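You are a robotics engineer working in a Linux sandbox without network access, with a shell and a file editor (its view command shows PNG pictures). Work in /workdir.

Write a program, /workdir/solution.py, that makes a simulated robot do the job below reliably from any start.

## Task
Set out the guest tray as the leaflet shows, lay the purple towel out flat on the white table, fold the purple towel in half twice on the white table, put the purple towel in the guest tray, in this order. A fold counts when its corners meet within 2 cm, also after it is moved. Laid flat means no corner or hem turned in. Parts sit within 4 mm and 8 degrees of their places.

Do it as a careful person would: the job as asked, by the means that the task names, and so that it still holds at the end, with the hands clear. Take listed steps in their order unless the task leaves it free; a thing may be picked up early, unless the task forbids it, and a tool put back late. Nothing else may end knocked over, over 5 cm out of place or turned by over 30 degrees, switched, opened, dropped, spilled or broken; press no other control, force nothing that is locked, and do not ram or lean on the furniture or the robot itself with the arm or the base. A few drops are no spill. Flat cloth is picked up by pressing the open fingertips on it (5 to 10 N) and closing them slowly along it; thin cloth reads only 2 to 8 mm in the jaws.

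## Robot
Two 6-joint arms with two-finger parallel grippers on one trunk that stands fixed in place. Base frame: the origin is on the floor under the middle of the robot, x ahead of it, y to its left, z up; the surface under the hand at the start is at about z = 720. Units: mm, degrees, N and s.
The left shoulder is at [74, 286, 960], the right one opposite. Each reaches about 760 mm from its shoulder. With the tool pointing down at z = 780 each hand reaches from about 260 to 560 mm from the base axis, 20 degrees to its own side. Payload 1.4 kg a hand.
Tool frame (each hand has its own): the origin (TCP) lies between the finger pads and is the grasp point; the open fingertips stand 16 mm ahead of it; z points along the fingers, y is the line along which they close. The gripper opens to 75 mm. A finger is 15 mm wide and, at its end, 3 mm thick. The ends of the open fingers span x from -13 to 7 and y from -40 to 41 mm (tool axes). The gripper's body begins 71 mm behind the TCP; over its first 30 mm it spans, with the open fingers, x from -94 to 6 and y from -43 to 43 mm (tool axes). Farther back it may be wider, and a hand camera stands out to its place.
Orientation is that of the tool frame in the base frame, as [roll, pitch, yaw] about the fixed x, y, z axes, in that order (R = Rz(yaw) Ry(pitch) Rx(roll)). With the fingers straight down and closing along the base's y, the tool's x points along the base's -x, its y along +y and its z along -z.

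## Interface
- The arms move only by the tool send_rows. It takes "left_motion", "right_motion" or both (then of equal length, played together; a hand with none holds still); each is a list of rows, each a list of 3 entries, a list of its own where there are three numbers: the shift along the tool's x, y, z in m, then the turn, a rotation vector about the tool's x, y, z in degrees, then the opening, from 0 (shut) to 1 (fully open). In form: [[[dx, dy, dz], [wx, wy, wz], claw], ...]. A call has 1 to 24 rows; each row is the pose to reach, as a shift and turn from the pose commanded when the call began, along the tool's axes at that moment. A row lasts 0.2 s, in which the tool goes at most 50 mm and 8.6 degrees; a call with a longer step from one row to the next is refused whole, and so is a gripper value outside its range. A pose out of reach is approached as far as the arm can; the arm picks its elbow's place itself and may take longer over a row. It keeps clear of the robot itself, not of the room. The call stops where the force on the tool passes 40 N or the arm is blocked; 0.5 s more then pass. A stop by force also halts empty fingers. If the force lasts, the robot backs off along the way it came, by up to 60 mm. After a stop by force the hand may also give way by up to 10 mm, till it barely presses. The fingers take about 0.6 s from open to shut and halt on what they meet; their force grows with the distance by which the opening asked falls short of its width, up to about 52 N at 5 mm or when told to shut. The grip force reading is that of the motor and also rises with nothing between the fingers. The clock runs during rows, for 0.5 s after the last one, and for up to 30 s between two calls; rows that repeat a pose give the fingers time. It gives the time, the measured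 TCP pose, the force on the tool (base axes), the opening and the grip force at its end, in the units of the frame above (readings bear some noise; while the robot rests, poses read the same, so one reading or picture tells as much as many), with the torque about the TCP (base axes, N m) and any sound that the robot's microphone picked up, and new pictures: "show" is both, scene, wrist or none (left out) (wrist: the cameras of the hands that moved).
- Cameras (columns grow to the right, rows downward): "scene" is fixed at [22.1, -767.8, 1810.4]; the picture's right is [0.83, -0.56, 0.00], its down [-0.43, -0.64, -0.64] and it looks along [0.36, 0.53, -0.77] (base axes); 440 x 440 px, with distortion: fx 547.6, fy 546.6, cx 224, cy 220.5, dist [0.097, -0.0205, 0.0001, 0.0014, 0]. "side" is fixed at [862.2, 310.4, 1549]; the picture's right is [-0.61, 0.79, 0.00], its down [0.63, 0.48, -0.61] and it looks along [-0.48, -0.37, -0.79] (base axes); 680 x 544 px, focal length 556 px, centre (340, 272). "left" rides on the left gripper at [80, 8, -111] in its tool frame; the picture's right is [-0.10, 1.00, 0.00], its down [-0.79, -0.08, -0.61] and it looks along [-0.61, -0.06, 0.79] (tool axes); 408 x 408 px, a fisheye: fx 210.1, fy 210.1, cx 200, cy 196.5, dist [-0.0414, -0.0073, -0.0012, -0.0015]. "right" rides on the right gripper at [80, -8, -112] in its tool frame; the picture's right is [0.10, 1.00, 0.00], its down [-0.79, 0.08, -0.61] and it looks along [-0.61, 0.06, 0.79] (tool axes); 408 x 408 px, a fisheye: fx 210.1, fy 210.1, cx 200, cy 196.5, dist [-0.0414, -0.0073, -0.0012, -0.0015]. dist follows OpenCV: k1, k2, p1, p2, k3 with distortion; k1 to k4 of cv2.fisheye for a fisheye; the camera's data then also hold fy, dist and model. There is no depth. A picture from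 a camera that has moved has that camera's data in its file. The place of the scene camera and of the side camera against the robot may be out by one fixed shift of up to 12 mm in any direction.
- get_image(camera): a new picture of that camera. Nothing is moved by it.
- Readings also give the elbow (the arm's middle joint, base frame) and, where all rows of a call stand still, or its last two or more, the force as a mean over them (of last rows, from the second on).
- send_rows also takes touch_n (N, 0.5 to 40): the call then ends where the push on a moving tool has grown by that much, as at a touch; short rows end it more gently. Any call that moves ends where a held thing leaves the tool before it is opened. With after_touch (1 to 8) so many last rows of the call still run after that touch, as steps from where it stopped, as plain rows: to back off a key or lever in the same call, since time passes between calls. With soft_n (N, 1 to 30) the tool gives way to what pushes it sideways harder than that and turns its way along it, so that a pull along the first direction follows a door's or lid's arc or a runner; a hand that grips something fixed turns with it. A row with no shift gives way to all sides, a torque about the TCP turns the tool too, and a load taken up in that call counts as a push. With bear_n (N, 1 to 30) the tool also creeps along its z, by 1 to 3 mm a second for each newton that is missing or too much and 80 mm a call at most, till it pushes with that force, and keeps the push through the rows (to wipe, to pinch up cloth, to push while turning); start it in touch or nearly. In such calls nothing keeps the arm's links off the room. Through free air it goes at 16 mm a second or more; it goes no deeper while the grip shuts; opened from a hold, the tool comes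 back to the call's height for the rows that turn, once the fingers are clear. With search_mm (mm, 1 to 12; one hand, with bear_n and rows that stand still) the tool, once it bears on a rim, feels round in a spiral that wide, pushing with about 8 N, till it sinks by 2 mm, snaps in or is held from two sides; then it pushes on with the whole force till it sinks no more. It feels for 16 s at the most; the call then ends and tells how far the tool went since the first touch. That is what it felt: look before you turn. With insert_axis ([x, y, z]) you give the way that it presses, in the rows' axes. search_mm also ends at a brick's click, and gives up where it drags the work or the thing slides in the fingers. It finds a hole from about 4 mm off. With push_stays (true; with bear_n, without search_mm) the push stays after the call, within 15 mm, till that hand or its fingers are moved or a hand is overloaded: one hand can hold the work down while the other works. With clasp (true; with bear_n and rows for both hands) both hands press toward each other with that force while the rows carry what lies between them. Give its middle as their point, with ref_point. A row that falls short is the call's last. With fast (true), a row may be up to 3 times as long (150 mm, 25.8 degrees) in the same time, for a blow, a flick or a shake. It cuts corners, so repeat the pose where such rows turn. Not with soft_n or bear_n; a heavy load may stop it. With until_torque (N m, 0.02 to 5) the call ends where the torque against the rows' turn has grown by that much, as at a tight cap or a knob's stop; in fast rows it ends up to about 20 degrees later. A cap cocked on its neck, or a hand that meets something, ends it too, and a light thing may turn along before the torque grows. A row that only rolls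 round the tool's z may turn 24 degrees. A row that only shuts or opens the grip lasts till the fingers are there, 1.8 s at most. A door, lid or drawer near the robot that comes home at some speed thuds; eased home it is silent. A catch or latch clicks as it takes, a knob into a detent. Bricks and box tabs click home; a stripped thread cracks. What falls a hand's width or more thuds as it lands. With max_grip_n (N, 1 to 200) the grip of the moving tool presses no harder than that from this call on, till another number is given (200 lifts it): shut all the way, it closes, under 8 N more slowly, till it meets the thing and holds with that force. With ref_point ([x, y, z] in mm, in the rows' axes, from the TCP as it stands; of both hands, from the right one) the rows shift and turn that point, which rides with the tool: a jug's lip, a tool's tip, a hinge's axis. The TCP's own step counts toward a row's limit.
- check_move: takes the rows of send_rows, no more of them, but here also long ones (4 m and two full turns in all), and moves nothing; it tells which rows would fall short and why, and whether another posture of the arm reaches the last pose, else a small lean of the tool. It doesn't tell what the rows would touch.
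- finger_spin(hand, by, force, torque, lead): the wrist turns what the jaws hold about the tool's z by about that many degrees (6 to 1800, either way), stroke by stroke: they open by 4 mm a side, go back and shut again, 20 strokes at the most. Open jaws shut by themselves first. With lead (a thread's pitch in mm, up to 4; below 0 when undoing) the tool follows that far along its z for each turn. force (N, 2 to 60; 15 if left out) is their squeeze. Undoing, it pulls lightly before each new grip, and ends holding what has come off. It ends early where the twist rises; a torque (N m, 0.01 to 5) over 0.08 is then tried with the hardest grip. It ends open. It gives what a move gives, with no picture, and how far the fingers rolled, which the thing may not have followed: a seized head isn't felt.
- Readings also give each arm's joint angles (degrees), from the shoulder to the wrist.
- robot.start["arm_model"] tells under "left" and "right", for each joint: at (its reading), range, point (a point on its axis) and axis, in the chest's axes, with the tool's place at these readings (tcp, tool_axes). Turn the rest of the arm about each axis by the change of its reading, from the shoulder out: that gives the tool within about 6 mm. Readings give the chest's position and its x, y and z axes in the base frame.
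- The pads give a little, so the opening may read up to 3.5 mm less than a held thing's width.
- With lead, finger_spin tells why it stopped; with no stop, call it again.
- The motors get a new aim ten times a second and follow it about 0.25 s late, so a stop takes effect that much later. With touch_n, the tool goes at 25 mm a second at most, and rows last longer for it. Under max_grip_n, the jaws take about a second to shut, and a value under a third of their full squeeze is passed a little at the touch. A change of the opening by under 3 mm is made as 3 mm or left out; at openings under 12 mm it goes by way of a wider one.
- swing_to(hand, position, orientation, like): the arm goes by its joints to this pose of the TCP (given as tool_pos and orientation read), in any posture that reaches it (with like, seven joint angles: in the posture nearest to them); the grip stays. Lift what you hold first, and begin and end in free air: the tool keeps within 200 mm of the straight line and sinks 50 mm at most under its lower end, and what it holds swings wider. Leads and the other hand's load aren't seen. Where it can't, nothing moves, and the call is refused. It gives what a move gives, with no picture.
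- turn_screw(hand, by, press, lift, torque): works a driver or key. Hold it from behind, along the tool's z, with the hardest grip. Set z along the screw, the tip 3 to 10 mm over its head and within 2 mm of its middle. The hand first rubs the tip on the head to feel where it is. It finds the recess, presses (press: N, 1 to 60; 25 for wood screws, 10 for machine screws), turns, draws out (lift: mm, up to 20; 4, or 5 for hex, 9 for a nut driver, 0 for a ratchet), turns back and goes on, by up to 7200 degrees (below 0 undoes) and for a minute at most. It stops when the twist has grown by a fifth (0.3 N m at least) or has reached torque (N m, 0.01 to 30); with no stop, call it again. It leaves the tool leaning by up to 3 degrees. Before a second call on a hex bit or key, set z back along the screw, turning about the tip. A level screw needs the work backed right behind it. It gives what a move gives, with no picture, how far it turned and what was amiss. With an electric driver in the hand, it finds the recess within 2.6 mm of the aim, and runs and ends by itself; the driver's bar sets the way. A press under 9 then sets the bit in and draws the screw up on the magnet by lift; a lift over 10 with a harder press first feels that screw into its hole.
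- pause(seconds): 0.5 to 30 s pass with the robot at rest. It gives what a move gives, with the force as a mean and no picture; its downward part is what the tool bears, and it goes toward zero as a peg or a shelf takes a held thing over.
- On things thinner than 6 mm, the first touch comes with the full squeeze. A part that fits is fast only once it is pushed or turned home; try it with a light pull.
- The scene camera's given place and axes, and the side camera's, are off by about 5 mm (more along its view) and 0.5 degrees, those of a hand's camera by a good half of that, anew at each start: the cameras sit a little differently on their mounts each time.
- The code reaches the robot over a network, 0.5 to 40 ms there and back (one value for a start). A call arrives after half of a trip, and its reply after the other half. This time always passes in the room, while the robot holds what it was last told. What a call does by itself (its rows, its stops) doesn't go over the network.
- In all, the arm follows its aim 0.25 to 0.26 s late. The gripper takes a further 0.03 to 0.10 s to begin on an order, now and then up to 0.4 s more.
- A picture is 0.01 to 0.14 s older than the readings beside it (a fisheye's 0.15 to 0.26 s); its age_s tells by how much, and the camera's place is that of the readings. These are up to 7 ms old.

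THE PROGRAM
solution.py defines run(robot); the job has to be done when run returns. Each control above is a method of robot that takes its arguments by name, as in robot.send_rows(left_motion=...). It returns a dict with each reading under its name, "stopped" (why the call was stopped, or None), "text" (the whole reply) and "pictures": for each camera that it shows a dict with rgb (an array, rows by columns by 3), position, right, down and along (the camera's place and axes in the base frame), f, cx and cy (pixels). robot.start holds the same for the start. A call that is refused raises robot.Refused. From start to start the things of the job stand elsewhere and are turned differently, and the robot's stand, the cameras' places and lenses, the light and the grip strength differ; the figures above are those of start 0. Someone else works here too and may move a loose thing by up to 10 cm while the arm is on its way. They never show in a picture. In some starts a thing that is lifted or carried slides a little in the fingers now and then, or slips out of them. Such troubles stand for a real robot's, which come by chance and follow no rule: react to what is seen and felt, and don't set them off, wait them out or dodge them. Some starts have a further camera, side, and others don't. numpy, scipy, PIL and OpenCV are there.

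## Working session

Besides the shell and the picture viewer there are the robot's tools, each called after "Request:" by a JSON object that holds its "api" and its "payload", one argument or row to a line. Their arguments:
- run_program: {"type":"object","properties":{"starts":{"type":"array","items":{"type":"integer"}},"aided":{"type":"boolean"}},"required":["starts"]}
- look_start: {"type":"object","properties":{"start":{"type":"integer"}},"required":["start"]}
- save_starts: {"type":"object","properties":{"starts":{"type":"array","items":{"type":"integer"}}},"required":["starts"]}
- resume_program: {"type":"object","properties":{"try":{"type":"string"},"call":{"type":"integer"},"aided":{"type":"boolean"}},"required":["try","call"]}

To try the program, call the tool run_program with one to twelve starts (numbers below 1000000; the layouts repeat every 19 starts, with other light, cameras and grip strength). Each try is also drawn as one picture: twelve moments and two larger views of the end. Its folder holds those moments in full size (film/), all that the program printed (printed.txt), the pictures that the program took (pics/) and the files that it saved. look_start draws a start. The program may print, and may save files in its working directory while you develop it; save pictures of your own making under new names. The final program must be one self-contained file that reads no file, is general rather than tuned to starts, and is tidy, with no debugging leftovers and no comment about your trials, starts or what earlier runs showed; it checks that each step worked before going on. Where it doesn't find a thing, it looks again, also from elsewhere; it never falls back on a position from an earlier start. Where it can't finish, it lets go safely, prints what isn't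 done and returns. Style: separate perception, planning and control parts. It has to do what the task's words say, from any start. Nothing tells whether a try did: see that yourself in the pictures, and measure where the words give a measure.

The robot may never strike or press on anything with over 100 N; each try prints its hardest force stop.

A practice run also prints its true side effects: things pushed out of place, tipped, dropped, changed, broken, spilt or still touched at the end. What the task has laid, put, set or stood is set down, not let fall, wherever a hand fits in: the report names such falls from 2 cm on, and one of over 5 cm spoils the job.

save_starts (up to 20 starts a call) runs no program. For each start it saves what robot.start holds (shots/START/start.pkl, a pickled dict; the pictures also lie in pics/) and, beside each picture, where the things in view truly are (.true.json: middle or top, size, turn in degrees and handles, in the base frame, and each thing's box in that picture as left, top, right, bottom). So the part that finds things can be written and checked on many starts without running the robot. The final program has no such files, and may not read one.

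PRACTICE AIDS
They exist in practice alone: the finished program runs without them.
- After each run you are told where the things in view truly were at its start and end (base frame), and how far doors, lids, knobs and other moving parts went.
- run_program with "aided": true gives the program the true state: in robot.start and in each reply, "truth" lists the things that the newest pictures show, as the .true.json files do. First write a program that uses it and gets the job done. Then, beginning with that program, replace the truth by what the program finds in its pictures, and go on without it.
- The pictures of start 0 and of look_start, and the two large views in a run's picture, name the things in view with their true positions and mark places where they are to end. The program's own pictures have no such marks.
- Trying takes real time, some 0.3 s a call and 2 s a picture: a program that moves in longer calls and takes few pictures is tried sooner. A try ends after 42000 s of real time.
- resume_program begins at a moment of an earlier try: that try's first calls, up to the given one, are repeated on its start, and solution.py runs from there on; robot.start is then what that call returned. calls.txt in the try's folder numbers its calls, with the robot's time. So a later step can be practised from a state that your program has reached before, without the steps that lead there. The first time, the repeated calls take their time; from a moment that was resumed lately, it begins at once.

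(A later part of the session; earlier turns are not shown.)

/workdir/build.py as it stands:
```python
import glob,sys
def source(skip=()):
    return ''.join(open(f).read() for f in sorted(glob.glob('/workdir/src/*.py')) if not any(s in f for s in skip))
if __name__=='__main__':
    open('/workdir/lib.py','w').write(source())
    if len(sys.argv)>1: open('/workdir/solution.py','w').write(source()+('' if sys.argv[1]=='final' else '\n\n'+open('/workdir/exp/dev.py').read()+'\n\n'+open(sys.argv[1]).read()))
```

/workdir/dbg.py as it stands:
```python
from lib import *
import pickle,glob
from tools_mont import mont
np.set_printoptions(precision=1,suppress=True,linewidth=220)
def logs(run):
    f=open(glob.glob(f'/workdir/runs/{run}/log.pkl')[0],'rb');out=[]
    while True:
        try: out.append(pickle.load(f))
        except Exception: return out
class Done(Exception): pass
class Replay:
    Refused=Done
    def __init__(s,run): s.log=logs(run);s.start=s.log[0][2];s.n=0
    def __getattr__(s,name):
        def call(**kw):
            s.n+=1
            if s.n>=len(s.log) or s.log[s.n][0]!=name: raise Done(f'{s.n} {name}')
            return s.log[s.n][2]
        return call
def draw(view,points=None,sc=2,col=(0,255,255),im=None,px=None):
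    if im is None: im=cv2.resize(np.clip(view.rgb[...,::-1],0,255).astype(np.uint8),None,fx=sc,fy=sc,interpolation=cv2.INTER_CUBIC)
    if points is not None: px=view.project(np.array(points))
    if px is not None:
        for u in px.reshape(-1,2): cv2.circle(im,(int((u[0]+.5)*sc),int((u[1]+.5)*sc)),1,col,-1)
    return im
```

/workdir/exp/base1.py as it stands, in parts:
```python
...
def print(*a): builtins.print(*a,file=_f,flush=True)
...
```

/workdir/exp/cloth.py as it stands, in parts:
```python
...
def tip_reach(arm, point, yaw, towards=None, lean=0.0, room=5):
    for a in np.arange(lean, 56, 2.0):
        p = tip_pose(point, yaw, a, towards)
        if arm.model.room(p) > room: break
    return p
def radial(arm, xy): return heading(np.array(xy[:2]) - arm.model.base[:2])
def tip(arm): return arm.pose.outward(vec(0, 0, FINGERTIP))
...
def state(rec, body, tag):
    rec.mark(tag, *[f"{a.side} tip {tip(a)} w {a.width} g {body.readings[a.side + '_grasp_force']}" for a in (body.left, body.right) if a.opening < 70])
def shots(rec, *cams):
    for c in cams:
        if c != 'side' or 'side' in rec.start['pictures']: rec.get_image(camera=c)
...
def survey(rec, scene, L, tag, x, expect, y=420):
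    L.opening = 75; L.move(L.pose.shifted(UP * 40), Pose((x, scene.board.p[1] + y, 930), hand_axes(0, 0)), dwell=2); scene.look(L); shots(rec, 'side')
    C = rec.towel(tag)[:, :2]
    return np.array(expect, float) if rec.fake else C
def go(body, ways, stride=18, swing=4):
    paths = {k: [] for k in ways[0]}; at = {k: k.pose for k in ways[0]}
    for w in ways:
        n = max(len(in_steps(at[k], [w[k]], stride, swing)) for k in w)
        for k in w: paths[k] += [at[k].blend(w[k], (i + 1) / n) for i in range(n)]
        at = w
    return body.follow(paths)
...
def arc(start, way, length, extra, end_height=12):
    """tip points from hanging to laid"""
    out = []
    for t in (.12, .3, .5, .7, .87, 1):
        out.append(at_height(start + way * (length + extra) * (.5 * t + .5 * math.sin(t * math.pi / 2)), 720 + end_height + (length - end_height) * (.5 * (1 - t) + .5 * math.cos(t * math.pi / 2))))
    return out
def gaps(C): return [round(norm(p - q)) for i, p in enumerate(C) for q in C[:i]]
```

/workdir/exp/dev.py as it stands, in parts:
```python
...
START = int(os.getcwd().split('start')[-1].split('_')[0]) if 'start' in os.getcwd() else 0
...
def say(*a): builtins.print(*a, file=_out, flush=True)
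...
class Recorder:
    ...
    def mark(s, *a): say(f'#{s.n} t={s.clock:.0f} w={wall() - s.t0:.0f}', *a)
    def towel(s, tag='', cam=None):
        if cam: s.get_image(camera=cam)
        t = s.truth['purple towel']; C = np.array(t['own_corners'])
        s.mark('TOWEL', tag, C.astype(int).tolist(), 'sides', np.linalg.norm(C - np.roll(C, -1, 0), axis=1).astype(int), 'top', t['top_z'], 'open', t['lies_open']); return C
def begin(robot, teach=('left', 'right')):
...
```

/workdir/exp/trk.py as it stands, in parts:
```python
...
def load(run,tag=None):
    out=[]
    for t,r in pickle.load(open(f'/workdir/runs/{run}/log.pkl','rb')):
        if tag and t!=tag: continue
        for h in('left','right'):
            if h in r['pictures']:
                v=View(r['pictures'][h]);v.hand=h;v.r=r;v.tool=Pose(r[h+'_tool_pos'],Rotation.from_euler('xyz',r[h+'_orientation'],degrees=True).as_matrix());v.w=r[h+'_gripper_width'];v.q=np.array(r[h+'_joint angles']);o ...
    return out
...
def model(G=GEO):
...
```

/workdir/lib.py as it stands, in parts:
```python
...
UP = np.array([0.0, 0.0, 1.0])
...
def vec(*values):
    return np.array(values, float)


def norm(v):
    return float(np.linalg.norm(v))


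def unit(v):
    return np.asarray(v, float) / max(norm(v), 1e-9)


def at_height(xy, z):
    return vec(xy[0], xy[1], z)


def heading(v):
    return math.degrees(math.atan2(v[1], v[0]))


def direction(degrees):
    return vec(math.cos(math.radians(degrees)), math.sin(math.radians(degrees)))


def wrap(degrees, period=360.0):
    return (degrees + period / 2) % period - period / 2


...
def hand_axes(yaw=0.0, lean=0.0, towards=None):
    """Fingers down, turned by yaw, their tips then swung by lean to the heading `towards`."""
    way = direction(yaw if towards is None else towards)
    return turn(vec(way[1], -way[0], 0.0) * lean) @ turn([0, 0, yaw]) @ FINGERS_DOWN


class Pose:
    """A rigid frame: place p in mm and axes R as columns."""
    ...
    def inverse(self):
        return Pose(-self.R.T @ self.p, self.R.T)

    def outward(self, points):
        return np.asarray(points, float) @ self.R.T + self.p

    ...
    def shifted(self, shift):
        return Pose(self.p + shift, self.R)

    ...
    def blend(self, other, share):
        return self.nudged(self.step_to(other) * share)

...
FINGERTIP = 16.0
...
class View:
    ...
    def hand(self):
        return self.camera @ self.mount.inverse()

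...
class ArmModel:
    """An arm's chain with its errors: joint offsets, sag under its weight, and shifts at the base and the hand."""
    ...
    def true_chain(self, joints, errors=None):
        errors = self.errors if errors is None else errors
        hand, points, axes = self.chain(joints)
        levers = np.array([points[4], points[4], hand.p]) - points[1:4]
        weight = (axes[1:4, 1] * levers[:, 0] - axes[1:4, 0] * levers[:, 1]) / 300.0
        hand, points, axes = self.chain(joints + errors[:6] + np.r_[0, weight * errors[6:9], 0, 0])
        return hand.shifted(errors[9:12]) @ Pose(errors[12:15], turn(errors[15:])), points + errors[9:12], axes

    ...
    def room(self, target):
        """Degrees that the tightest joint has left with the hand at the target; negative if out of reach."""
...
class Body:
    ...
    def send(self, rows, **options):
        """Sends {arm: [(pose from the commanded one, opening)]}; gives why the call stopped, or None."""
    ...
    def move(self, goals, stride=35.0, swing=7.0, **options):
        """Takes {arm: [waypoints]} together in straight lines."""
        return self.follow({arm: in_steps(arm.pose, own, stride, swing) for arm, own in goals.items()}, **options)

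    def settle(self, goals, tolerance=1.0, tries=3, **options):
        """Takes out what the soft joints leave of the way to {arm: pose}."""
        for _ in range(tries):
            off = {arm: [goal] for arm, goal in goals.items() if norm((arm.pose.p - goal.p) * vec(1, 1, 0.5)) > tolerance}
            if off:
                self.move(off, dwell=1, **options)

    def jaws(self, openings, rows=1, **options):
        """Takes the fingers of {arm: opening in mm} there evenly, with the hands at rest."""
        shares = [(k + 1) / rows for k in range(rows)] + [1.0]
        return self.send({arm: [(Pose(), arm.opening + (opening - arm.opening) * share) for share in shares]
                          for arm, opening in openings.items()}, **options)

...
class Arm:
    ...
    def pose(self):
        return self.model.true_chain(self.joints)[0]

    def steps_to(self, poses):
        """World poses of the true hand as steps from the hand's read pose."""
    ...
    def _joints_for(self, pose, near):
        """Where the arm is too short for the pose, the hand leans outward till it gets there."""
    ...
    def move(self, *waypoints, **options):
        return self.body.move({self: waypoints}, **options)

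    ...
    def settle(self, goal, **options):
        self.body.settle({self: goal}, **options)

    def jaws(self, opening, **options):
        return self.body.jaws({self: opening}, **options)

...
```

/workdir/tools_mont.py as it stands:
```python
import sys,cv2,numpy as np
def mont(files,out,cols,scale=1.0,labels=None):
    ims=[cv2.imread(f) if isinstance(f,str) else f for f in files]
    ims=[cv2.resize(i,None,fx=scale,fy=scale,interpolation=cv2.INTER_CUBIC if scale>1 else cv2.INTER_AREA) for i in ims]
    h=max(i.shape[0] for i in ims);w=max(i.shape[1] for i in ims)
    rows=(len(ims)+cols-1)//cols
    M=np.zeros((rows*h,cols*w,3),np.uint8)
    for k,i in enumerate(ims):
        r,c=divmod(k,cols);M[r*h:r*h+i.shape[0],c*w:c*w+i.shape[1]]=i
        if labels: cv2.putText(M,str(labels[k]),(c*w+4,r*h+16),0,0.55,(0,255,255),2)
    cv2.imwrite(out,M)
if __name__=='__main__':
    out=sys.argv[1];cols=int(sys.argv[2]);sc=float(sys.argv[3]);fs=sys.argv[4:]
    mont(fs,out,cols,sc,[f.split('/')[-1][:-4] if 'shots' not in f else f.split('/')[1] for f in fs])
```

View /workdir/tmp/a.png

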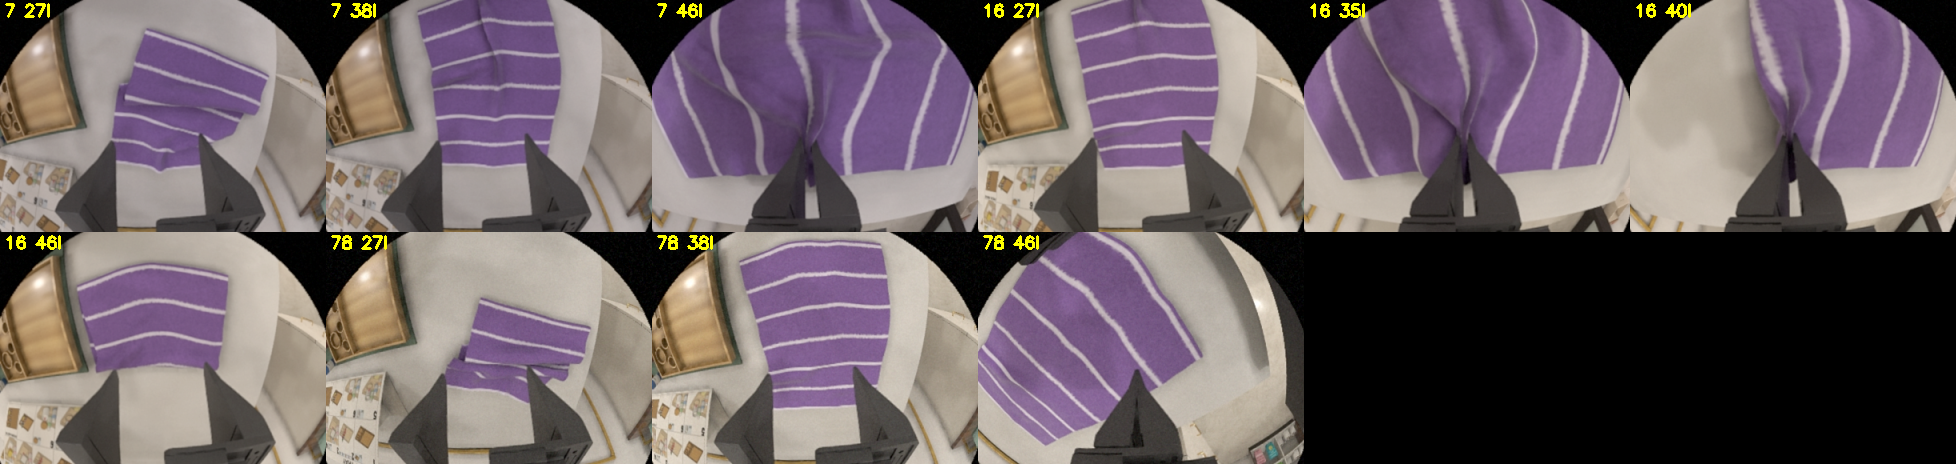

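```bash
cd /workdir; cat > t18.py <<'E'
from dbg import *
import json
for k in range(19):
    T={}
    for f in glob.glob(f'/workdir/shots/{k}/pics/*.true.json'):
        for t in json.load(open(f))['things']: T[t['name']]=t
    B=np.array(T['green work board']['centre']);C=np.array(T['purple towel']['own_corners'])[:,:2];st=pickle.load(open(f'shots/{k}/start.pkl','rb'))
    print(k,'edge',B[0]-190,'yb',B[1]+240,C.astype(int).tolist(),'far',(C[0]+C[1])/2,'yaw near',round(heading(C[2]-C[3])-90),'rR',round(norm(C[3]+direction(heading(C[2]-C[3])-90)*35-(60,-300))),'chest',np.array(st['chest position']).round(),'leaf',np.array(T.get('guest tray leaflet',{}).get('centre',[0]))[:2])
m=ArmModel(st,'right');print(m.limits.T)
for z in (880,940,1000,1040,1080,1120):
  print(z,[(r,[l for l in range(-20,70,5) if m.room(Pose((60+r*.5,-300+r*.866,z),hand_axes(90,l,60)))>5][::100]) for r in (250,300,350,400,450,500,550,600,650)])
E
python t18.py
```

```text
0 edge 205.0 yb 50.0 [[713, 147], [669, 414], [427, 391], [495, 143]] far [691.  280.5] yaw near 15 rR 651 chest [  0.  -0. 960.] leaf [ 755. -262.]
1 edge 155.0 yb 50.0 [[581, 96], [695, 342], [482, 459], [399, 215]] far [638. 219.] yaw near -19 rR 626 chest [  0.   0. 960.] leaf [ 648. -135.]
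2 edge 155.0 yb 0.0 [[618, 57], [711, 312], [489, 411], [426, 160]] far [664.5 184.5] yaw near -14 rR 603 chest [ -0.  -0. 960.] leaf [0]
3 edge 155.0 yb -100.0 [[630, -70], [698, 193], [467, 269], [429, 14]] far [664.   61.5] yaw near -8 rR 508 chest [  0.  -0. 960.] leaf [0]
4 edge 155.0 yb 0.0 [[567, 45], [689, 288], [479, 411], [389, 170]] far [628.  166.5] yaw near -20 rR 583 chest [ -0.  -0. 960.] leaf [0]
5 edge 155.0 yb -50.0 [[549, -11], [681, 226], [477, 358], [376, 121]] far [615.  107.5] yaw near -23 rR 536 chest [ -0.  -0. 960.] leaf [ 673. -268.]
6 edge 155.0 yb 0.0 [[579, 47], [663, 305], [438, 396], [384, 144]] far [621. 176.] yaw near -12 rR 565 chest [  0.   0. 960.] leaf [ 678. -303.]
7 edge 155.0 yb 100.0 [[498, 149], [612, 396], [398, 512], [316, 268]] far [555.  272.5] yaw near -19 rR 627 chest [ -0.  -0. 960.] leaf [0]
8 edge 155.0 yb 0.0 [[566, 43], [649, 301], [423, 392], [370, 139]] far [607.5 172. ] yaw near -12 rR 552 chest [  0.  -0. 960.] leaf [ 675. -307.]
9 edge 255.0 yb 100.0 [[662, 192], [714, 458], [479, 522], [456, 265]] far [688. 325.] yaw near -5 rR 708 chest [ -0.  -0. 960.] leaf [0]
10 edge 155.0 yb -50.0 [[517, 7], [640, 249], [431, 374], [340, 132]] far [578.5 128. ] yaw near -21 rR 523 chest [  0.   0. 960.] leaf [ 639. -300.]
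11 edge 155.0 yb 0.0 [[585, 55], [717, 292], [513, 424], [412, 187]] far [651.  173.5] yaw near -23 rR 610 chest [  0.   0. 960.] leaf [ 652. -405.]
12 edge 155.0 yb 0.0 [[585, 42], [668, 300], [442, 391], [389, 138]] far [626.5 171. ] yaw near -12 rR 564 chest [ -0.  -0. 960.] leaf [0]
13 edge 155.0 yb 0.0 [[501, 48], [619, 293], [407, 413], [321, 170]] far [560.  170.5] yaw near -19 rR 545 chest [ -0.  -0. 960.] leaf [0]
14 edge 155.0 yb 0.0 [[580, 42], [655, 303], [426, 386], [382, 131]] far [617.5 172.5] yaw near -10 rR 555 chest [  0.   0. 960.] leaf [0]
15 edge 205.0 yb -50.0 [[658, 8], [719, 272], [486, 343], [455, 87]] far [688.5 140. ] yaw near -7 rR 576 chest [  0.  -0. 960.] leaf [0]
16 edge 155.0 yb 100.0 [[638, 160], [647, 431], [405, 456], [424, 199]] far [642.5 295.5] yaw near 4 rR 641 chest [ -0.  -0. 960.] leaf [0]
17 edge 155.0 yb -50.0 [[576, -3], [712, 232], [511, 368], [406, 132]] far [644.  114.5] yaw near -24 rR 563 chest [ -0.  -0. 960.] leaf [ 698. -356.]
18 edge 155.0 yb 100.0 [[573, 177], [598, 447], [358, 486], [362, 228]] far [585.5 312. ] yaw near 1 rR 627 chest [  0.  -0. 960.] leaf [ 646. -248.]
[[-148.  -88.    2.  -88.    2. -118.]
 [ 173.  118.  175.   88.  178.  118.]]
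880 [(250, [-20]), (300, [-20]), (350, [-15]), (400, [-5]), (450, [0]), (500, [10]), (550, [20]), (600, [35]), (650, [45])]
940 [(250, [-15]), (300, [-10]), (350, [-5]), (400, [0]), (450, [5]), (500, [15]), (550, [25]), (600, [40]), (650, [50])]
1000 [(250, [0]), (300, [0]), (350, [5]), (400, [10]), (450, [15]), (500, [25]), (550, [35]), (600, [45]), (650, [55])]
1040 [(250, [10]), (300, [10]), (350, [15]), (400, [15]), (450, [20]), (500, [30]), (550, [40]), (600, [50]), (650, [60])]
1080 [(250, [20]), (300, [20]), (350, [20]), (400, [25]), (450, [30]), (500, [35]), (550, [45]), (600, [55]), (650, [65])]
1120 [(250, [30]), (300, [25]), (350, [30]), (400, [30]), (450, [35]), (500, [45]), (550, [50]), (600, [60]), (650, [])]
```

```bash
cd /workdir; cat > exp/cloth2.py <<'E'
exec(open('/workdir/exp/cloth.py').read())
STIFF = vec(80, 70, 80, 22, 16, 16)
def pressed(arm, pose, force):
    q = arm._joints_for(pose, arm.joints); hand, pts, ax = arm.model.true_chain(q)
    tau = np.cross(ax, hand.outward(vec(0, 0, FINGERTIP)) - pts)[:, 2] / 1000 * force
    return arm.model.true_chain(q - np.degrees(tau / STIFF))[0]
def hand_at(arm, point, yaw, lean=0): return tip_reach(arm, point, yaw, radial(arm, point), lean)
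def level(arm, point, yaw):
    """hand whose closing line stays level: leans in its own plane first"""
    side = 0 if abs(wrap(radial(arm, point) - yaw)) < 90 else 180
    if abs(wrap(radial(arm, point) - yaw - side)) > 65: return hand_at(arm, point, yaw)
    return tip_reach(arm, point, yaw, yaw + side)
def pinch2(rec, body, poses, openings, force=9, rows=7, look=True):
    for a, p in poses.items(): a.opening = openings[a]
    body.move({a: [p.shifted(UP * 45), p.shifted(UP * 14)] for a, p in poses.items()}, dwell=1)
    if look: shots(rec, *[a.side for a in poses])
    body.settle({a: p.shifted(UP * 8) for a, p in poses.items()}, tolerance=1.5, tries=1)
    R = {}
    for a, p in poses.items():
        touch, deep = a.steps_to([p, pressed(a, p, force)]); o = openings[a]
        R[a] = [(touch, o), (touch.blend(deep, .5), o), (deep, o), (deep.shifted(vec(0, 0, .2)), o)] + [(deep.shifted(vec(0, 0, .2 + .2 * (k + 1))), o * (1 - (k + 1) / rows)) for k in range(rows)]
        R[a] += [(R[a][-1][0], 0)]; a.unload = R[a][-1][0].inverse() @ touch
    st = body.send(R)
    for a, p in poses.items(): rec.mark('pinched', f"{a.side} off {tip(a) - p.outward(vec(0, 0, FINGERTIP))} lean {np.degrees(np.arccos(-p.R[2, 2])):.0f} w {a.width} g {body.readings[a.side + '_grasp_force']} F {body.readings[a.side + '_force']}")
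    if st: body.jaws({a: 0 for a in poses})
    else: body.send({a: [(Pose().blend(a.unload, .5), 0), (a.unload, 0)] for a in poses})
def corners(rec, tag, expect, *cams):
    shots(rec, *cams); C = rec.towel(tag)[:, :2]
    return np.array(expect, float) if rec.fake else C
def carry(body, yaws, points, stride=22):
    """points: list of {arm: tip point}"""
    return go(body, [{a: hand_at(a, p[a], yaws[a]) for a in yaws} for p in points], stride, 6)
def release(rec, body, arms, opening=66, rise=100):
    body.send({a: [(Pose(a.pose.R.T @ UP * .3 * (k + 1)), opening * min(1, (k + 1) / 4)) for k in range(5)] for a in arms})
    shots(rec, *[a.side for a in arms]); rec.towel('opened')
    body.move({a: [a.pose.shifted(UP * 25), a.pose.shifted(UP * rise)] for a in arms}, stride=25, dwell=2)
def lay(rec, body, yaws, start, way, offs, hang, half, D, h, low, expect, mode):
    """start: xy of the line over the lower edge, offs: arm -> xy offset from it; low(C) -> {arm: xy on the lower edge}"""
    arms = list(yaws); cams = [a.side for a in arms]
    def at(d, z): return {a: at_height(start + way * d + offs[a], 720 + z) for a in arms}
    up = {a: tip(a) + UP * 50 for a in arms}
    if mode == 'F':
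        carry(body, yaws, [up, at(-5, hang + 15)], 30); state(rec, body, 'lifted'); corners(rec, 'hang', expect, 'side', *cams)
        top = hang - half + 12; carry(body, yaws, [at(35, hang - 15), at(80, hang - 58), at(half + 5, top)], 24); sign = 1
    else:
        carry(body, yaws, [up, at(0, hang - half + (35 if half > 150 else 20))], 24); top = hang - half; sign = -1
    state(rec, body, 'turn'); C = corners(rec, 'turn', expect, 'side', *cams); E = low(C); P = {a: tip(a) for a in arms}
    def curve(E, ts):
        out = []
        for t in ts:
            out.append({a: at_height(P[a][:2] + (E[a] + sign * way * D - P[a][:2]) * (.35 * t + .65 * math.sin(t * math.pi / 2)), 720 + h + (top - h) * (.35 * (1 - t) + .65 * math.cos(t * math.pi / 2))) for a in arms})
        return out
    carry(body, yaws, curve(E, (.2, .4, .6, .78)), 20); C = corners(rec, 'near', expect, *cams); E = low(C)
    carry(body, yaws, curve(E, (.9, 1)), 12); C = corners(rec, 'held', expect, *cams); E = low(C)
    body.settle({a: hand_at(a, at_height(E[a] + sign * way * D, 720 + h), yaws[a]) for a in arms}, tolerance=3, tries=1); state(rec, body, 'laid')
    tips = {a: tip(a) for a in arms}; release(rec, body, arms); C = corners(rec, 'RELEASED', expect, 'side', *cams)
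    return C, tips
E
cat > exp/e9.py <<'E'
exec(open('/workdir/exp/cloth2.py').read())
PLAN = {2: ('F', 64, 18, 1), 21: ('F', 64, 40, 1), 40: ('F', 40, 18, 1), 59: ('F', 40, 40, 1), 78: ('C', 40, 25, 1), 16: ('F', 40, 30, 1), 35: ('C', 64, 25, 1),
        97: ('F', 64, 30, 2), 3: ('F', 48, 30, 2), 22: ('C', 40, 18, 2), 9: ('F', 48, 25, 1), 7: ('F', 40, 25, 1)}
def experiment(robot):
    rec, body, scene, L, R = begin(robot); yb = scene.board.p[1] + 240; edge = scene.board.p[0] - 190
    mode, m, h, hands = PLAN[START]; say(PLAN[START]); op = 58; inset = m - op / 2
    park = Pose((330, yb - 150, 900), hand_axes(70, 25)); R.move(park)
    C = np.array(rec.truth['purple towel']['own_corners'])[:, :2]; ex, ey = vec(1, 0), vec(0, 1)
    near_t = vec(max(edge + 15, 195), yb + 165); flat = [near_t + ex * 410 - ey * 135, near_t + ex * 410 + ey * 135, near_t + ey * 135, near_t - ey * 135]
    C = survey(rec, scene, L, 'start', 430, C); far = (C[0] + C[1]) / 2; w = direction(heading(C[1] - C[0]) - 90)
    if far[0] < near_t[0] + 410:
        g = far - w * inset; e = near_t + ex * (410 + 20 - m)
        pinch2(rec, body, {L: level(L, at_height(g, 722), 0 + heading(w))if 0 else tip_reach(L, at_height(far - w * 22, 722), heading(w))}, {L: op})
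        L.move(tip_reach(L, at_height(far - w * 22, 730), heading(w)), tip_reach(L, at_height(e + ex * (m - 22), 728), 0), stride=18, swing=4)
        release(rec, body, [L]); C = survey(rec, scene, L, 'after far', 430, C)
    u = unit(C[2] - C[3]); w = vec(u[1], -u[0]); yaw = heading(u)
    if hands == 1: G = {L: (C[2] + C[3]) / 2 + w * inset}; E = {L: near_t + ex * (m + 5)}
    else: G = {R: C[3] + u * 20 + w * inset, L: C[2] - u * 20 + w * inset}; E = {R: near_t + ex * (m + 5) - ey * 113, L: near_t + ex * (m + 5) + ey * 113}
    P = {a: level(a, at_height(g, 722), yaw) for a, g in G.items()}; L.move(P[L].shifted(UP * 90))
    pinch2(rec, body, P, {a: op for a in G})
    carry(body, {a: yaw for a in G}, [{a: at_height(G[a] - w * 15, 735) for a in G}]); carry(body, {a: 90 for a in G}, [{a: at_height(E[a], 720 + h - 6) for a in G}], 20); state(rec, body, 'dragged')
    release(rec, body, list(G)); C = corners(rec, 'FLAT', flat, 'side', *[a.side for a in G])
    if norm(C[0] - C[3]) < 300: return
    # fold 1
    u = unit(C[2] - C[3]); w = vec(u[1], -u[0]); yaw = heading(u); G = {R: C[3] + u * 20 + w * inset, L: C[2] - u * 20 + w * inset}
    for g in G.values(): g[0] = max(g[0], 222)
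    P = {a: level(a, at_height(g, 722), yaw) for a, g in G.items()}; L.move(P[L].shifted(UP * 90)); pinch2(rec, body, P, {R: op, L: op})
    span = norm(tip(L)[:2] - tip(R)[:2]); x0 = max(255, edge + 15) if mode == 'F' else max(245, edge + 5); y0 = yb + 165
    xh = x0 if mode == 'F' else x0 + 240; exp1 = [(xh, y0 - 135), (xh, y0 + 135), (xh, y0 + 135), (xh, y0 - 135)]
    def low(C): u = unit(C[1] - C[0]); c = (C[0] + C[1]) / 2; return {R: c - u * span / 2, L: c + u * span / 2}
    D = m + 6 + (h - 9) * .3
    C, T = lay(rec, body, {R: 90, L: 90}, vec(x0, y0), ex, {R: -ey * span / 2, L: ey * span / 2}, 410 - m, 205, D, h, low, exp1, mode)
    say('  FOLD1 D', D, 'top-low', C[3] - C[0], C[2] - C[1], 'top-tip', C[3] - T[R][:2], C[2] - T[L][:2])
    if max(norm(C[0] - C[3]), norm(C[1] - C[2])) > 70: return
    # fold 2
    u = unit(C[1] + C[2] - C[0] - C[3]); into = vec(u[1], -u[0]) * (1 if mode == 'F' else -1); turn0 = heading(u) - 90
    inner = max((C[0], C[3]), key=lambda c: c @ into); corner = inner + u * (max(C[0] @ u, C[3] @ u) - inner @ u); loop = (C[0] + C[3]) / 2 + into * 190
    m2 = m + 6; op2 = 66; hc, hl = (R, L) if mode == 'F' else (L, R); yaws = {R: -25, L: -90} if mode == 'F' else {R: 90, L: 15}
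    gc = corner + into * 24 + u * (m2 - op2 / 2); gl = loop - into * 12 + u * 22
    P = {hc: level(hc, at_height(gc, 724), yaws[hc] + turn0), hl: level(hl, at_height(gl, 724), yaws[hl] + turn0)}
    R.move(P[R].shifted(UP * 90)); L.move(hand_at(L, vec(P[L].p[0], tip(L)[1], 830), 0), Pose((P[L].p[0], P[L].p[1] + 130, 830), P[L].R), P[L].shifted(UP * 90))
    pinch2(rec, body, P, {hc: op2, hl: 56})
    dx = (tip(hl)[:2] - tip(hc)[:2]) @ into; sx = 1 if mode == 'F' else -1
    offs = {hc: vec(0, 0), hl: vec(sx * dx, 22 - m2)}; xs = max(tip(hc)[0], 285); ys = yb + 50 if mode == 'F' else yb + 25
    ye = ys if mode == 'F' else ys + 160; exp2 = [(xs - sx * 24, ye)] * 4
    def low(C): c = (C[1] + C[2]) / 2 + ex * sx * 24; return {hc: c, hl: c + vec(sx * dx, (22 - m2) * sx)}
    D = m2 + 6 + (h - 9) * .3
    C, T = lay(rec, body, yaws, vec(xs, ys), ey, offs, 270 - m2, 135, D, h + 12, low, exp2, mode)
    say('  FOLD2 D', D, 'top-low', (C[0] + C[3] - C[1] - C[2]) / 2, 'pairs', C[3] - C[0], C[2] - C[1], 'top-tip', C[[0, 3]] - T[hc][:2], 'GAPS', gaps(C))
    L.move(L.pose.shifted(vec(0, 120, 30)), Pose((400, yb + 330, 900), hand_axes(0, 10)))
    if max(gaps(C)) > 90: return
    # carry
    m3 = m + 12; op3 = 72; c = C.mean(0); g = vec(max(C[:, 0] * sx) * sx + sx * (m3 - op3 / 2), c[1] + sx * 48)
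    P = level(R, at_height(g, 727), 90); R.move(Pose(R.pose.p + UP * 10, hand_axes(30, 20, 60)), P.shifted(UP * 90)); pinch2(rec, body, {R: P}, {R: op3}, 11)
    bay = scene.tray.p[:2] + vec(0, 57); hang = 200 - m3; yy = bay[1] - sx * 20
    carry(body, {R: 90}, [{R: at_height(g, 790)}, {R: at_height(g + ex * sx * 30, 765 + hang)}], 24); state(rec, body, 'lifted'); say('  GAPS', gaps(corners(rec, 'hang', C, 'side', 'left', 'right')))
    xe = bay[0] + sx * 112
    carry(body, {R: 90}, [{R: vec(xe, yy, 770 + hang)}, {R: vec(xe - sx * 8, yy, 745 + hang)}], 28)
    carry(body, {R: 90}, [{R: p + UP * 14} for p in arc(vec(xe - sx * 8, yy), -sx * ex, hang, 12, h + 12)], 18); state(rec, body, 'laid'); corners(rec, 'held', C, 'right')
    release(rec, body, [R], 72, 130); say('  FINAL GAPS', gaps(corners(rec, 'TRAY', C, 'right', 'side')), 'bay', bay)
E
python build.py exp/e9.py; python dry.py 2 35 3 22 9 7 2>&1 | grep -v "TOWEL\|taught" | cut -c1-170 | head -150
```

```text
===== 2
('F', 64, 18, 1)
#16 t=34 w=0 pinched left off [-21.2   3.4 -27.9] lean 0 w 4.0 g 0.1 F [0.8, 0.4, 0.1]
#19 t=39 w=0 dragged left tip [264.  165.7 732.5] w 4.0 g 0.1
#30 t=50 w=1 pinched right off [ -7.7 -13.3 -22.7] lean 0 w 4.0 g 0.0 F [-0.4, -0.7, -0.3]
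#30 t=50 w=1 pinched left off [-9.1  3.2 -6. ] lean 0 w 4.0 g 0.1 F [0.8, 0.4, 0.1]
#32 t=54 w=1 lifted left tip [ 250.   280.7 1081.3] w 4.0 g 0.1 right tip [ 250.    50.7 1083.1] w 4.0 g 0.0
#36 t=57 w=1 turn left tip [465.  280.7 873. ] w 4.0 g 0.1 right tip [465.   50.7 874.1] w 4.0 g 0.0
#45 t=61 w=1 laid left tip [327.7 280.7 738. ] w 4.0 g 0.1 right tip [327.7  50.7 738. ] w 4.0 g 0.0
  FOLD1 D 72.7 top-low [0. 0.] [0. 0.] top-tip [-72.7 -20. ] [-72.7  20. ]
#60 t=80 w=1 pinched right off [ -9.1 -19.8 -27.5] lean 0 w 4.0 g 0.0 F [-0.4, -0.7, -0.3]
#60 t=80 w=1 pinched left off [-17.5   9.1 -29.7] lean 0 w 4.0 g 0.1 F [0.8, 0.4, 0.1]
#62 t=83 w=2 lifted left tip [439.   -2.3 935.6] w 4.0 g 0.1 right tip [285.   45.7 935. ] w 4.0 g 0.0
#66 t=86 w=2 turn left tip [439.  142.7 797. ] w 4.0 g 0.1 right tip [285.  190.7 797. ] w 4.0 g 0.0
#75 t=88 w=2 laid left tip [439.   81.4 750. ] w 4.0 g 0.1 right tip [285.  129.4 750. ] w 4.0 g 0.0
  FOLD2 D 78.7 top-low [0. 0.] pairs [0. 0.] [0. 0.] top-tip [[-24.  -78.7]
 [-24.  -78.7]] GAPS [0, 0, 0, 0, 0, 0]
#88 t=104 w=2 pinched right off [-12.9 -18.2 -38.6] lean 0 w 4.0 g 0.0 F [-0.4, -0.7, -0.3]
#90 t=107 w=2 lifted left tip [402.8 330.7 884.2] w 66.0 g 0.1 right tip [331.   98.7 889.5] w 4.0 g 0.0
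  GAPS [0, 0, 0, 0, 0, 0]
#95 t=113 w=2 laid left tip [402.8 330.7 884.2] w 66.0 g 0.1 right tip [ 323. -125.  764.] w 4.0 g 0.0
  FINAL GAPS [0, 0, 0, 0, 0, 0] bay [ 355. -105.]
===== 35
('C', 64, 25, 1)
#16 t=35 w=0 pinched left off [-20.8   0.6 -23.1] lean 0 w 4.0 g 0.1 F [-0.8, 0.3, 0.3]
#19 t=39 w=0 dragged left tip [264.  265.7 739. ] w 4.0 g 0.1
#30 t=50 w=1 pinched right off [ -7.2 -16.4 -34. ] lean 0 w 4.0 g 0.0 F [0.8, -0.2, -0.4]
#30 t=50 w=1 pinched left off [-7.7 -1.1 -6.7] lean 0 w 4.0 g 0.1 F [-0.8, 0.3, 0.3]
#32 t=53 w=1 turn left tip [245.  380.7 896. ] w 4.0 g 0.1 right tip [245.  150.7 896.8] w 4.0 g 0.0
#41 t=57 w=1 laid left tip [410.2 380.7 745. ] w 4.0 g 0.1 right tip [410.2 150.7 746.5] w 4.0 g 0.0
  FOLD1 D 74.8 top-low [0. 0.] [0. 0.] top-tip [ 74.8 -20. ] [74.8 20. ]
#55 t=71 w=1 pinched left off [-15.7   6.6 -26.5] lean 0 w 4.0 g 0.1 F [-0.8, 0.3, 0.3]
#55 t=71 w=1 pinched right off [-11.2 -19.  -38.7] lean 6 w 4.0 g 0.0 F [0.8, -0.2, -0.4]
#57 t=74 w=1 turn left tip [461.  125.7 805. ] w 4.0 g 0.1 right tip [307.   77.7 805. ] w 4.0 g 0.0
#66 t=78 w=2 laid left tip [461.  204.9 757. ] w 4.0 g 0.1 right tip [307.  252.9 759.4] w 4.0 g 0.0
  FOLD2 D 80.8 top-low [0. 0.] pairs [0. 0.] [0. 0.] top-tip [[24.  80.8]
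 [24.  80.8]] GAPS [0, 0, 0, 0, 0, 0]
Traceback (most recent call last):   File "/workdir/solution.py", line 780, in run   File "/workdir/solution.py", line 837, in experiment   File "<string>", line 23, in p
failed, see out.txt
===== 3
('F', 48, 30, 2)
#17 t=36 w=0 pinched right off [-18.  -13.9 -38.2] lean 6 w 4.0 g 0.0 F [-0.1, 0.3, 0.8]
#17 t=36 w=0 pinched left off [-21.7   5.  -27.3] lean 0 w 4.0 g 0.0 F [0.0, 0.6, -1.3]
#20 t=41 w=1 dragged left tip [248.  178.7 744. ] w 4.0 g 0.0 right tip [248.  -47.3 744. ] w 4.0 g 0.0
#33 t=50 w=1 pinched right off [ -7.3  -8.7 -13.9] lean 0 w 4.0 g 0.0 F [-0.1, 0.3, 0.8]
#33 t=50 w=1 pinched left off [-10.8   9.8  -8.1] lean 4 w 4.0 g 0.0 F [0.0, 0.6, -1.3]
#35 t=54 w=1 lifted left tip [ 250.   180.7 1098.4] w 4.0 g 0.0 right tip [ 250.   -49.3 1098.9] w 4.0 g 0.0
#39 t=58 w=1 turn left tip [465.  180.7 889. ] w 4.0 g 0.0 right tip [465.  -49.3 889.2] w 4.0 g 0.0
#48 t=62 w=1 laid left tip [315.3 180.7 750. ] w 4.0 g 0.0 right tip [315.3 -49.3 750. ] w 4.0 g 0.0
  FOLD1 D 60.3 top-low [0. 0.] [0. 0.] top-tip [-60.3 -20. ] [-60.3  20. ]
#63 t=81 w=1 pinched right off [ -8.9 -13.7 -17.2] lean 0 w 4.0 g 0.0 F [-0.1, 0.3, 0.8]
#63 t=81 w=1 pinched left off [-16.8  13.7 -37.9] lean 4 w 4.0 g 0.0 F [0.0, 0.6, -1.3]
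#65 t=84 w=1 lifted left tip [439.  -86.3 952.7] w 4.0 g 0.0 right tip [285.  -54.3 951. ] w 4.0 g 0.0
#69 t=87 w=2 turn left tip [439.   58.7 813. ] w 4.0 g 0.0 right tip [285.   90.7 813. ] w 4.0 g 0.0
#78 t=89 w=2 laid left tip [439. -15. 762.] w 4.0 g 0.0 right tip [285.  17. 762.] w 4.0 g 0.0
  FOLD2 D 66.3 top-low [0. 0.] pairs [0. 0.] [0. 0.] top-tip [[-24.  -66.3]
 [-24.  -66.3]] GAPS [0, 0, 0, 0, 0, 0]
#91 t=106 w=2 pinched right off [-12.6 -13.7 -25.2] lean 0 w 4.0 g 0.0 F [-0.1, 0.3, 0.8]
#93 t=109 w=2 lifted left tip [402.8 230.7 884.3] w 66.0 g 0.0 right tip [315.   -1.3 905. ] w 4.0 g 0.0
  GAPS [0, 0, 0, 0, 0, 0]
#98 t=115 w=2 laid left tip [402.8 230.7 884.3] w 66.0 g 0.0 right tip [ 307. -225.  776.] w 4.0 g 0.0
  FINAL GAPS [0, 0, 0, 0, 0, 0] bay [ 355. -205.]
===== 22
('C', 40, 18, 2)
#17 t=36 w=0 pinched right off [-17.  -13.1 -37.4] lean 4 w 4.0 g 0.0 F [-0.1, 0.3, 0.8]
#17 t=36 w=0 pinched left off [-21.4   4.9 -26.3] lean 0 w 4.0 g 0.0 F [0.0, 0.6, -1.3]
#20 t=41 w=1 dragged left tip [240.  178.7 732.1] w 4.0 g 0.0 right tip [240.  -47.3 732. ] w 4.0 g 0.0
#33 t=50 w=1 pinched right off [ -7.3  -8.7 -13.9] lean 0 w 4.0 g 0.0 F [-0.1, 0.3, 0.8]
#33 t=50 w=1 pinched left off [-10.8   9.8  -8.1] lean 4 w 4.0 g 0.0 F [0.0, 0.6, -1.3]
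#35 t=53 w=1 turn left tip [245.  180.7 920. ] w 4.0 g 0.0 right tip [245.  -49.3 920. ] w 4.0 g 0.0
#44 t=58 w=1 laid left tip [436.3 180.7 738. ] w 4.0 g 0.0 right tip [436.3 -49.3 738. ] w 4.0 g 0.0
  FOLD1 D 48.7 top-low [0. 0.] [0. 0.] top-tip [ 48.7 -20. ] [48.7 20. ]
#58 t=72 w=1 pinched left off [-18.8  17.4 -42. ] lean 12 w 4.0 g 0.0 F [0.0, 0.6, -1.3]
#58 t=72 w=1 pinched right off [-11.5  -9.3 -18.9] lean 0 w 4.0 g 0.0 F [-0.1, 0.3, 0.8]
#60 t=75 w=1 turn left tip [461.  -74.3 829.8] w 4.0 g 0.0 right tip [307.  -98.3 829. ] w 4.0 g 0.0
#69 t=78 w=1 laid left tip [461.  31. 750.] w 4.0 g 0.0 right tip [307.  55. 750.] w 4.0 g 0.0
   LIMIT left [30. 67. 25. 88. 90. 45.] [459.  32. 877.]
   LIMIT left [30. 67. 25. 88. 90. 45.] [459.  32. 877.]
   LIMIT left [30. 67. 25. 88. 90. 45.] [459.  32. 877.]
  FOLD2 D 54.7 top-low [0. 0.] pairs [0. 0.] [0. 0.] top-tip [[24.  54.7]
 [24.  54.7]] GAPS [0, 0, 0, 0, 0, 0]
#82 t=93 w=1 pinched right off [-24.  -18.8 -49.5] lean 10 w 4.0 g 0.0 F [-0.1, 0.3, 0.8]
#84 t=96 w=2 lifted left tip [402.8 230.7 884.3] w 66.0 g 0.0 right tip [439.   37.7 913.8] w 4.0 g 0.0
  GAPS [0, 0, 0, 0, 0, 0]
#89 t=102 w=2 laid left tip [402.8 230.7 884.3] w 66.0 g 0.0 right tip [ 411. -185.  764.] w 4.0 g 0.0
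  FINAL GAPS [0, 0, 0, 0, 0, 0] bay [ 355. -205.]
===== 9
('F', 48, 25, 1)
#16 t=36 w=0 pinched left off [-20.9  -2.2 -28.4] lean 0 w 4.0 g 0.1 F [0.7, 1.0, 0.3]
#19 t=40 w=0 dragged left tip [322.7 265.7 739. ] w 4.0 g 0.1
#30 t=50 w=1 pinched right off [-10.2 -18.2 -37.2] lean 4 w 4.0 g 0.0 F [-0.7, 0.2, 0.0]
#30 t=50 w=1 pinched left off [-11.1  -1.5  -9.9] lean 0 w 4.0 g 0.1 F [0.7, 1.0, 0.3]
#32 t=54 w=1 lifted left tip [ 264.7  380.7 1097.9] w 4.0 g 0.1 right tip [ 264.7  150.7 1100.4] w 4.0 g 0.0
#36 t=58 w=1 turn left tip [479.7 380.7 889. ] w 4.0 g 0.1 right tip [479.7 150.7 891.5] w 4.0 g 0.0
#45 t=62 w=2 laid left tip [328.5 380.7 745. ] w 4.0 g 0.1 right tip [328.5 150.7 745.7] w 4.0 g 0.0
  FOLD1 D 58.8 top-low [0. 0.] [0. 0.] top-tip [-58.8 -20. ] [-58.8  20. ]
#60 t=81 w=2 pinched right off [ -9.1 -22.8 -38.4] lean 0 w 4.0 g 0.0 F [-0.7, 0.2, 0.0]
#60 t=81 w=2 pinched left off [-19.1   4.9 -25.8] lean 0 w 4.0 g 0.1 F [0.7, 1.0, 0.3]
#62 t=84 w=2 lifted left tip [447.7 113.7 951.2] w 4.0 g 0.1 right tip [293.7 145.7 951.1] w 4.0 g 0.0
#66 t=87 w=3 turn left tip [447.7 258.7 813. ] w 4.0 g 0.1 right tip [293.7 290.7 813.1] w 4.0 g 0.0
#75 t=90 w=3 laid left tip [447.7 183.5 757. ] w 4.0 g 0.1 right tip [293.7 215.5 757. ] w 4.0 g 0.0
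  FOLD2 D 64.8 top-low [0. 0.] pairs [0. 0.] [0. 0.] top-tip [[-24.  -64.8]
 [-24.  -64.8]] GAPS [0, 0, 0, 0, 0, 0]
#88 t=106 w=4 pinched right off [-15.2 -32.5 -54.1] lean 16 w 4.0 g 0.0 F [-0.7, 0.2, 0.0]
#90 t=109 w=4 lifted left tip [402.8 430.7 884.2] w 66.0 g 0.1 right tip [323.7 198.7 907.3] w 4.0 g 0.0
  GAPS [0, 0, 0, 0, 0, 0]
#95 t=115 w=4 laid left tip [402.8 430.7 884.2] w 66.0 g 0.1 right tip [407. -25. 771.] w 4.0 g 0.0
  FINAL GAPS [0, 0, 0, 0, 0, 0] bay [455.  -5.]
===== 7
('F', 40, 25, 1)
#15 t=32 w=0 pinched left off [-18.   -0.3 -33.2] lean 0 w 4.0 g 0.0 F [0.1, 0.0, 0.2]
#27 t=49 w=1 pinched left off [-13.9  -1.8 -15.8] lean 0 w 4.0 g 0.0 F [0.1, 0.0, 0.2]
#30 t=53 w=1 dragged left tip [240.  265.7 739. ] w 4.0 g 0.0
#41 t=64 w=1 pinched right off [ -6.9 -16.5 -33.6] lean 0 w 4.0 g 0.0 F [0.1, -0.1, 0.0]
#41 t=64 w=1 pinched left off [-7.2 -1.  -6.3] lean 0 w 4.0 g 0.0 F [0.1, 0.0, 0.2]
#43 t=68 w=1 lifted left tip [ 250.   380.7 1106.2] w 4.0 g 0.0 right tip [ 250.   150.7 1108.4] w 4.0 g 0.0
#47 t=71 w=2 turn left tip [465.  380.7 897. ] w 4.0 g 0.0 right tip [465.  150.7 899.4] w 4.0 g 0.0
#56 t=76 w=2 laid left tip [305.8 380.7 745. ] w 4.0 g 0.0 right tip [305.8 150.7 745.5] w 4.0 g 0.0
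  FOLD1 D 50.8 top-low [0. 0.] [0. 0.] top-tip [-50.8 -20. ] [-50.8  20. ]
#71 t=95 w=3 pinched right off [ -8.7 -22.9 -36.4] lean 0 w 4.0 g 0.0 F [0.1, -0.1, 0.0]
#71 t=95 w=3 pinched left off [-18.4   4.9 -24.2] lean 0 w 4.0 g 0.0 F [0.1, 0.0, 0.2]
#73 t=98 w=3 lifted left tip [439.  121.7 959.2] w 4.0 g 0.0 right tip [285.  145.7 959. ] w 4.0 g 0.0
#77 t=101 w=3 turn left tip [439.  266.7 821. ] w 4.0 g 0.0 right tip [285.  290.7 821.2] w 4.0 g 0.0
#86 t=104 w=3 laid left tip [439.  183.5 757. ] w 4.0 g 0.0 right tip [285.  207.5 757. ] w 4.0 g 0.0
  FOLD2 D 56.8 top-low [0. 0.] pairs [0. 0.] [0. 0.] top-tip [[-24.  -56.8]
 [-24.  -56.8]] GAPS [0, 0, 0, 0, 0, 0]
#99 t=120 w=4 pinched right off [-13.7 -31.3 -52.5] lean 14 w 4.0 g 0.0 F [0.1, -0.1, 0.0]
#101 t=123 w=4 lifted left tip [402.8 430.7 884.2] w 66.0 g 0.0 right tip [307.  198.7 915.2] w 4.0 g 0.0
  GAPS [0, 0, 0, 0, 0, 0]
#106 t=129 w=4 laid left tip [402.8 430.7 884.2] w 66.0 g 0.0 right tip [299. -25. 771.] w 4.0 g 0.0
  FINAL GAPS [0, 0, 0, 0, 0, 0] bay [355.  -5.]
```

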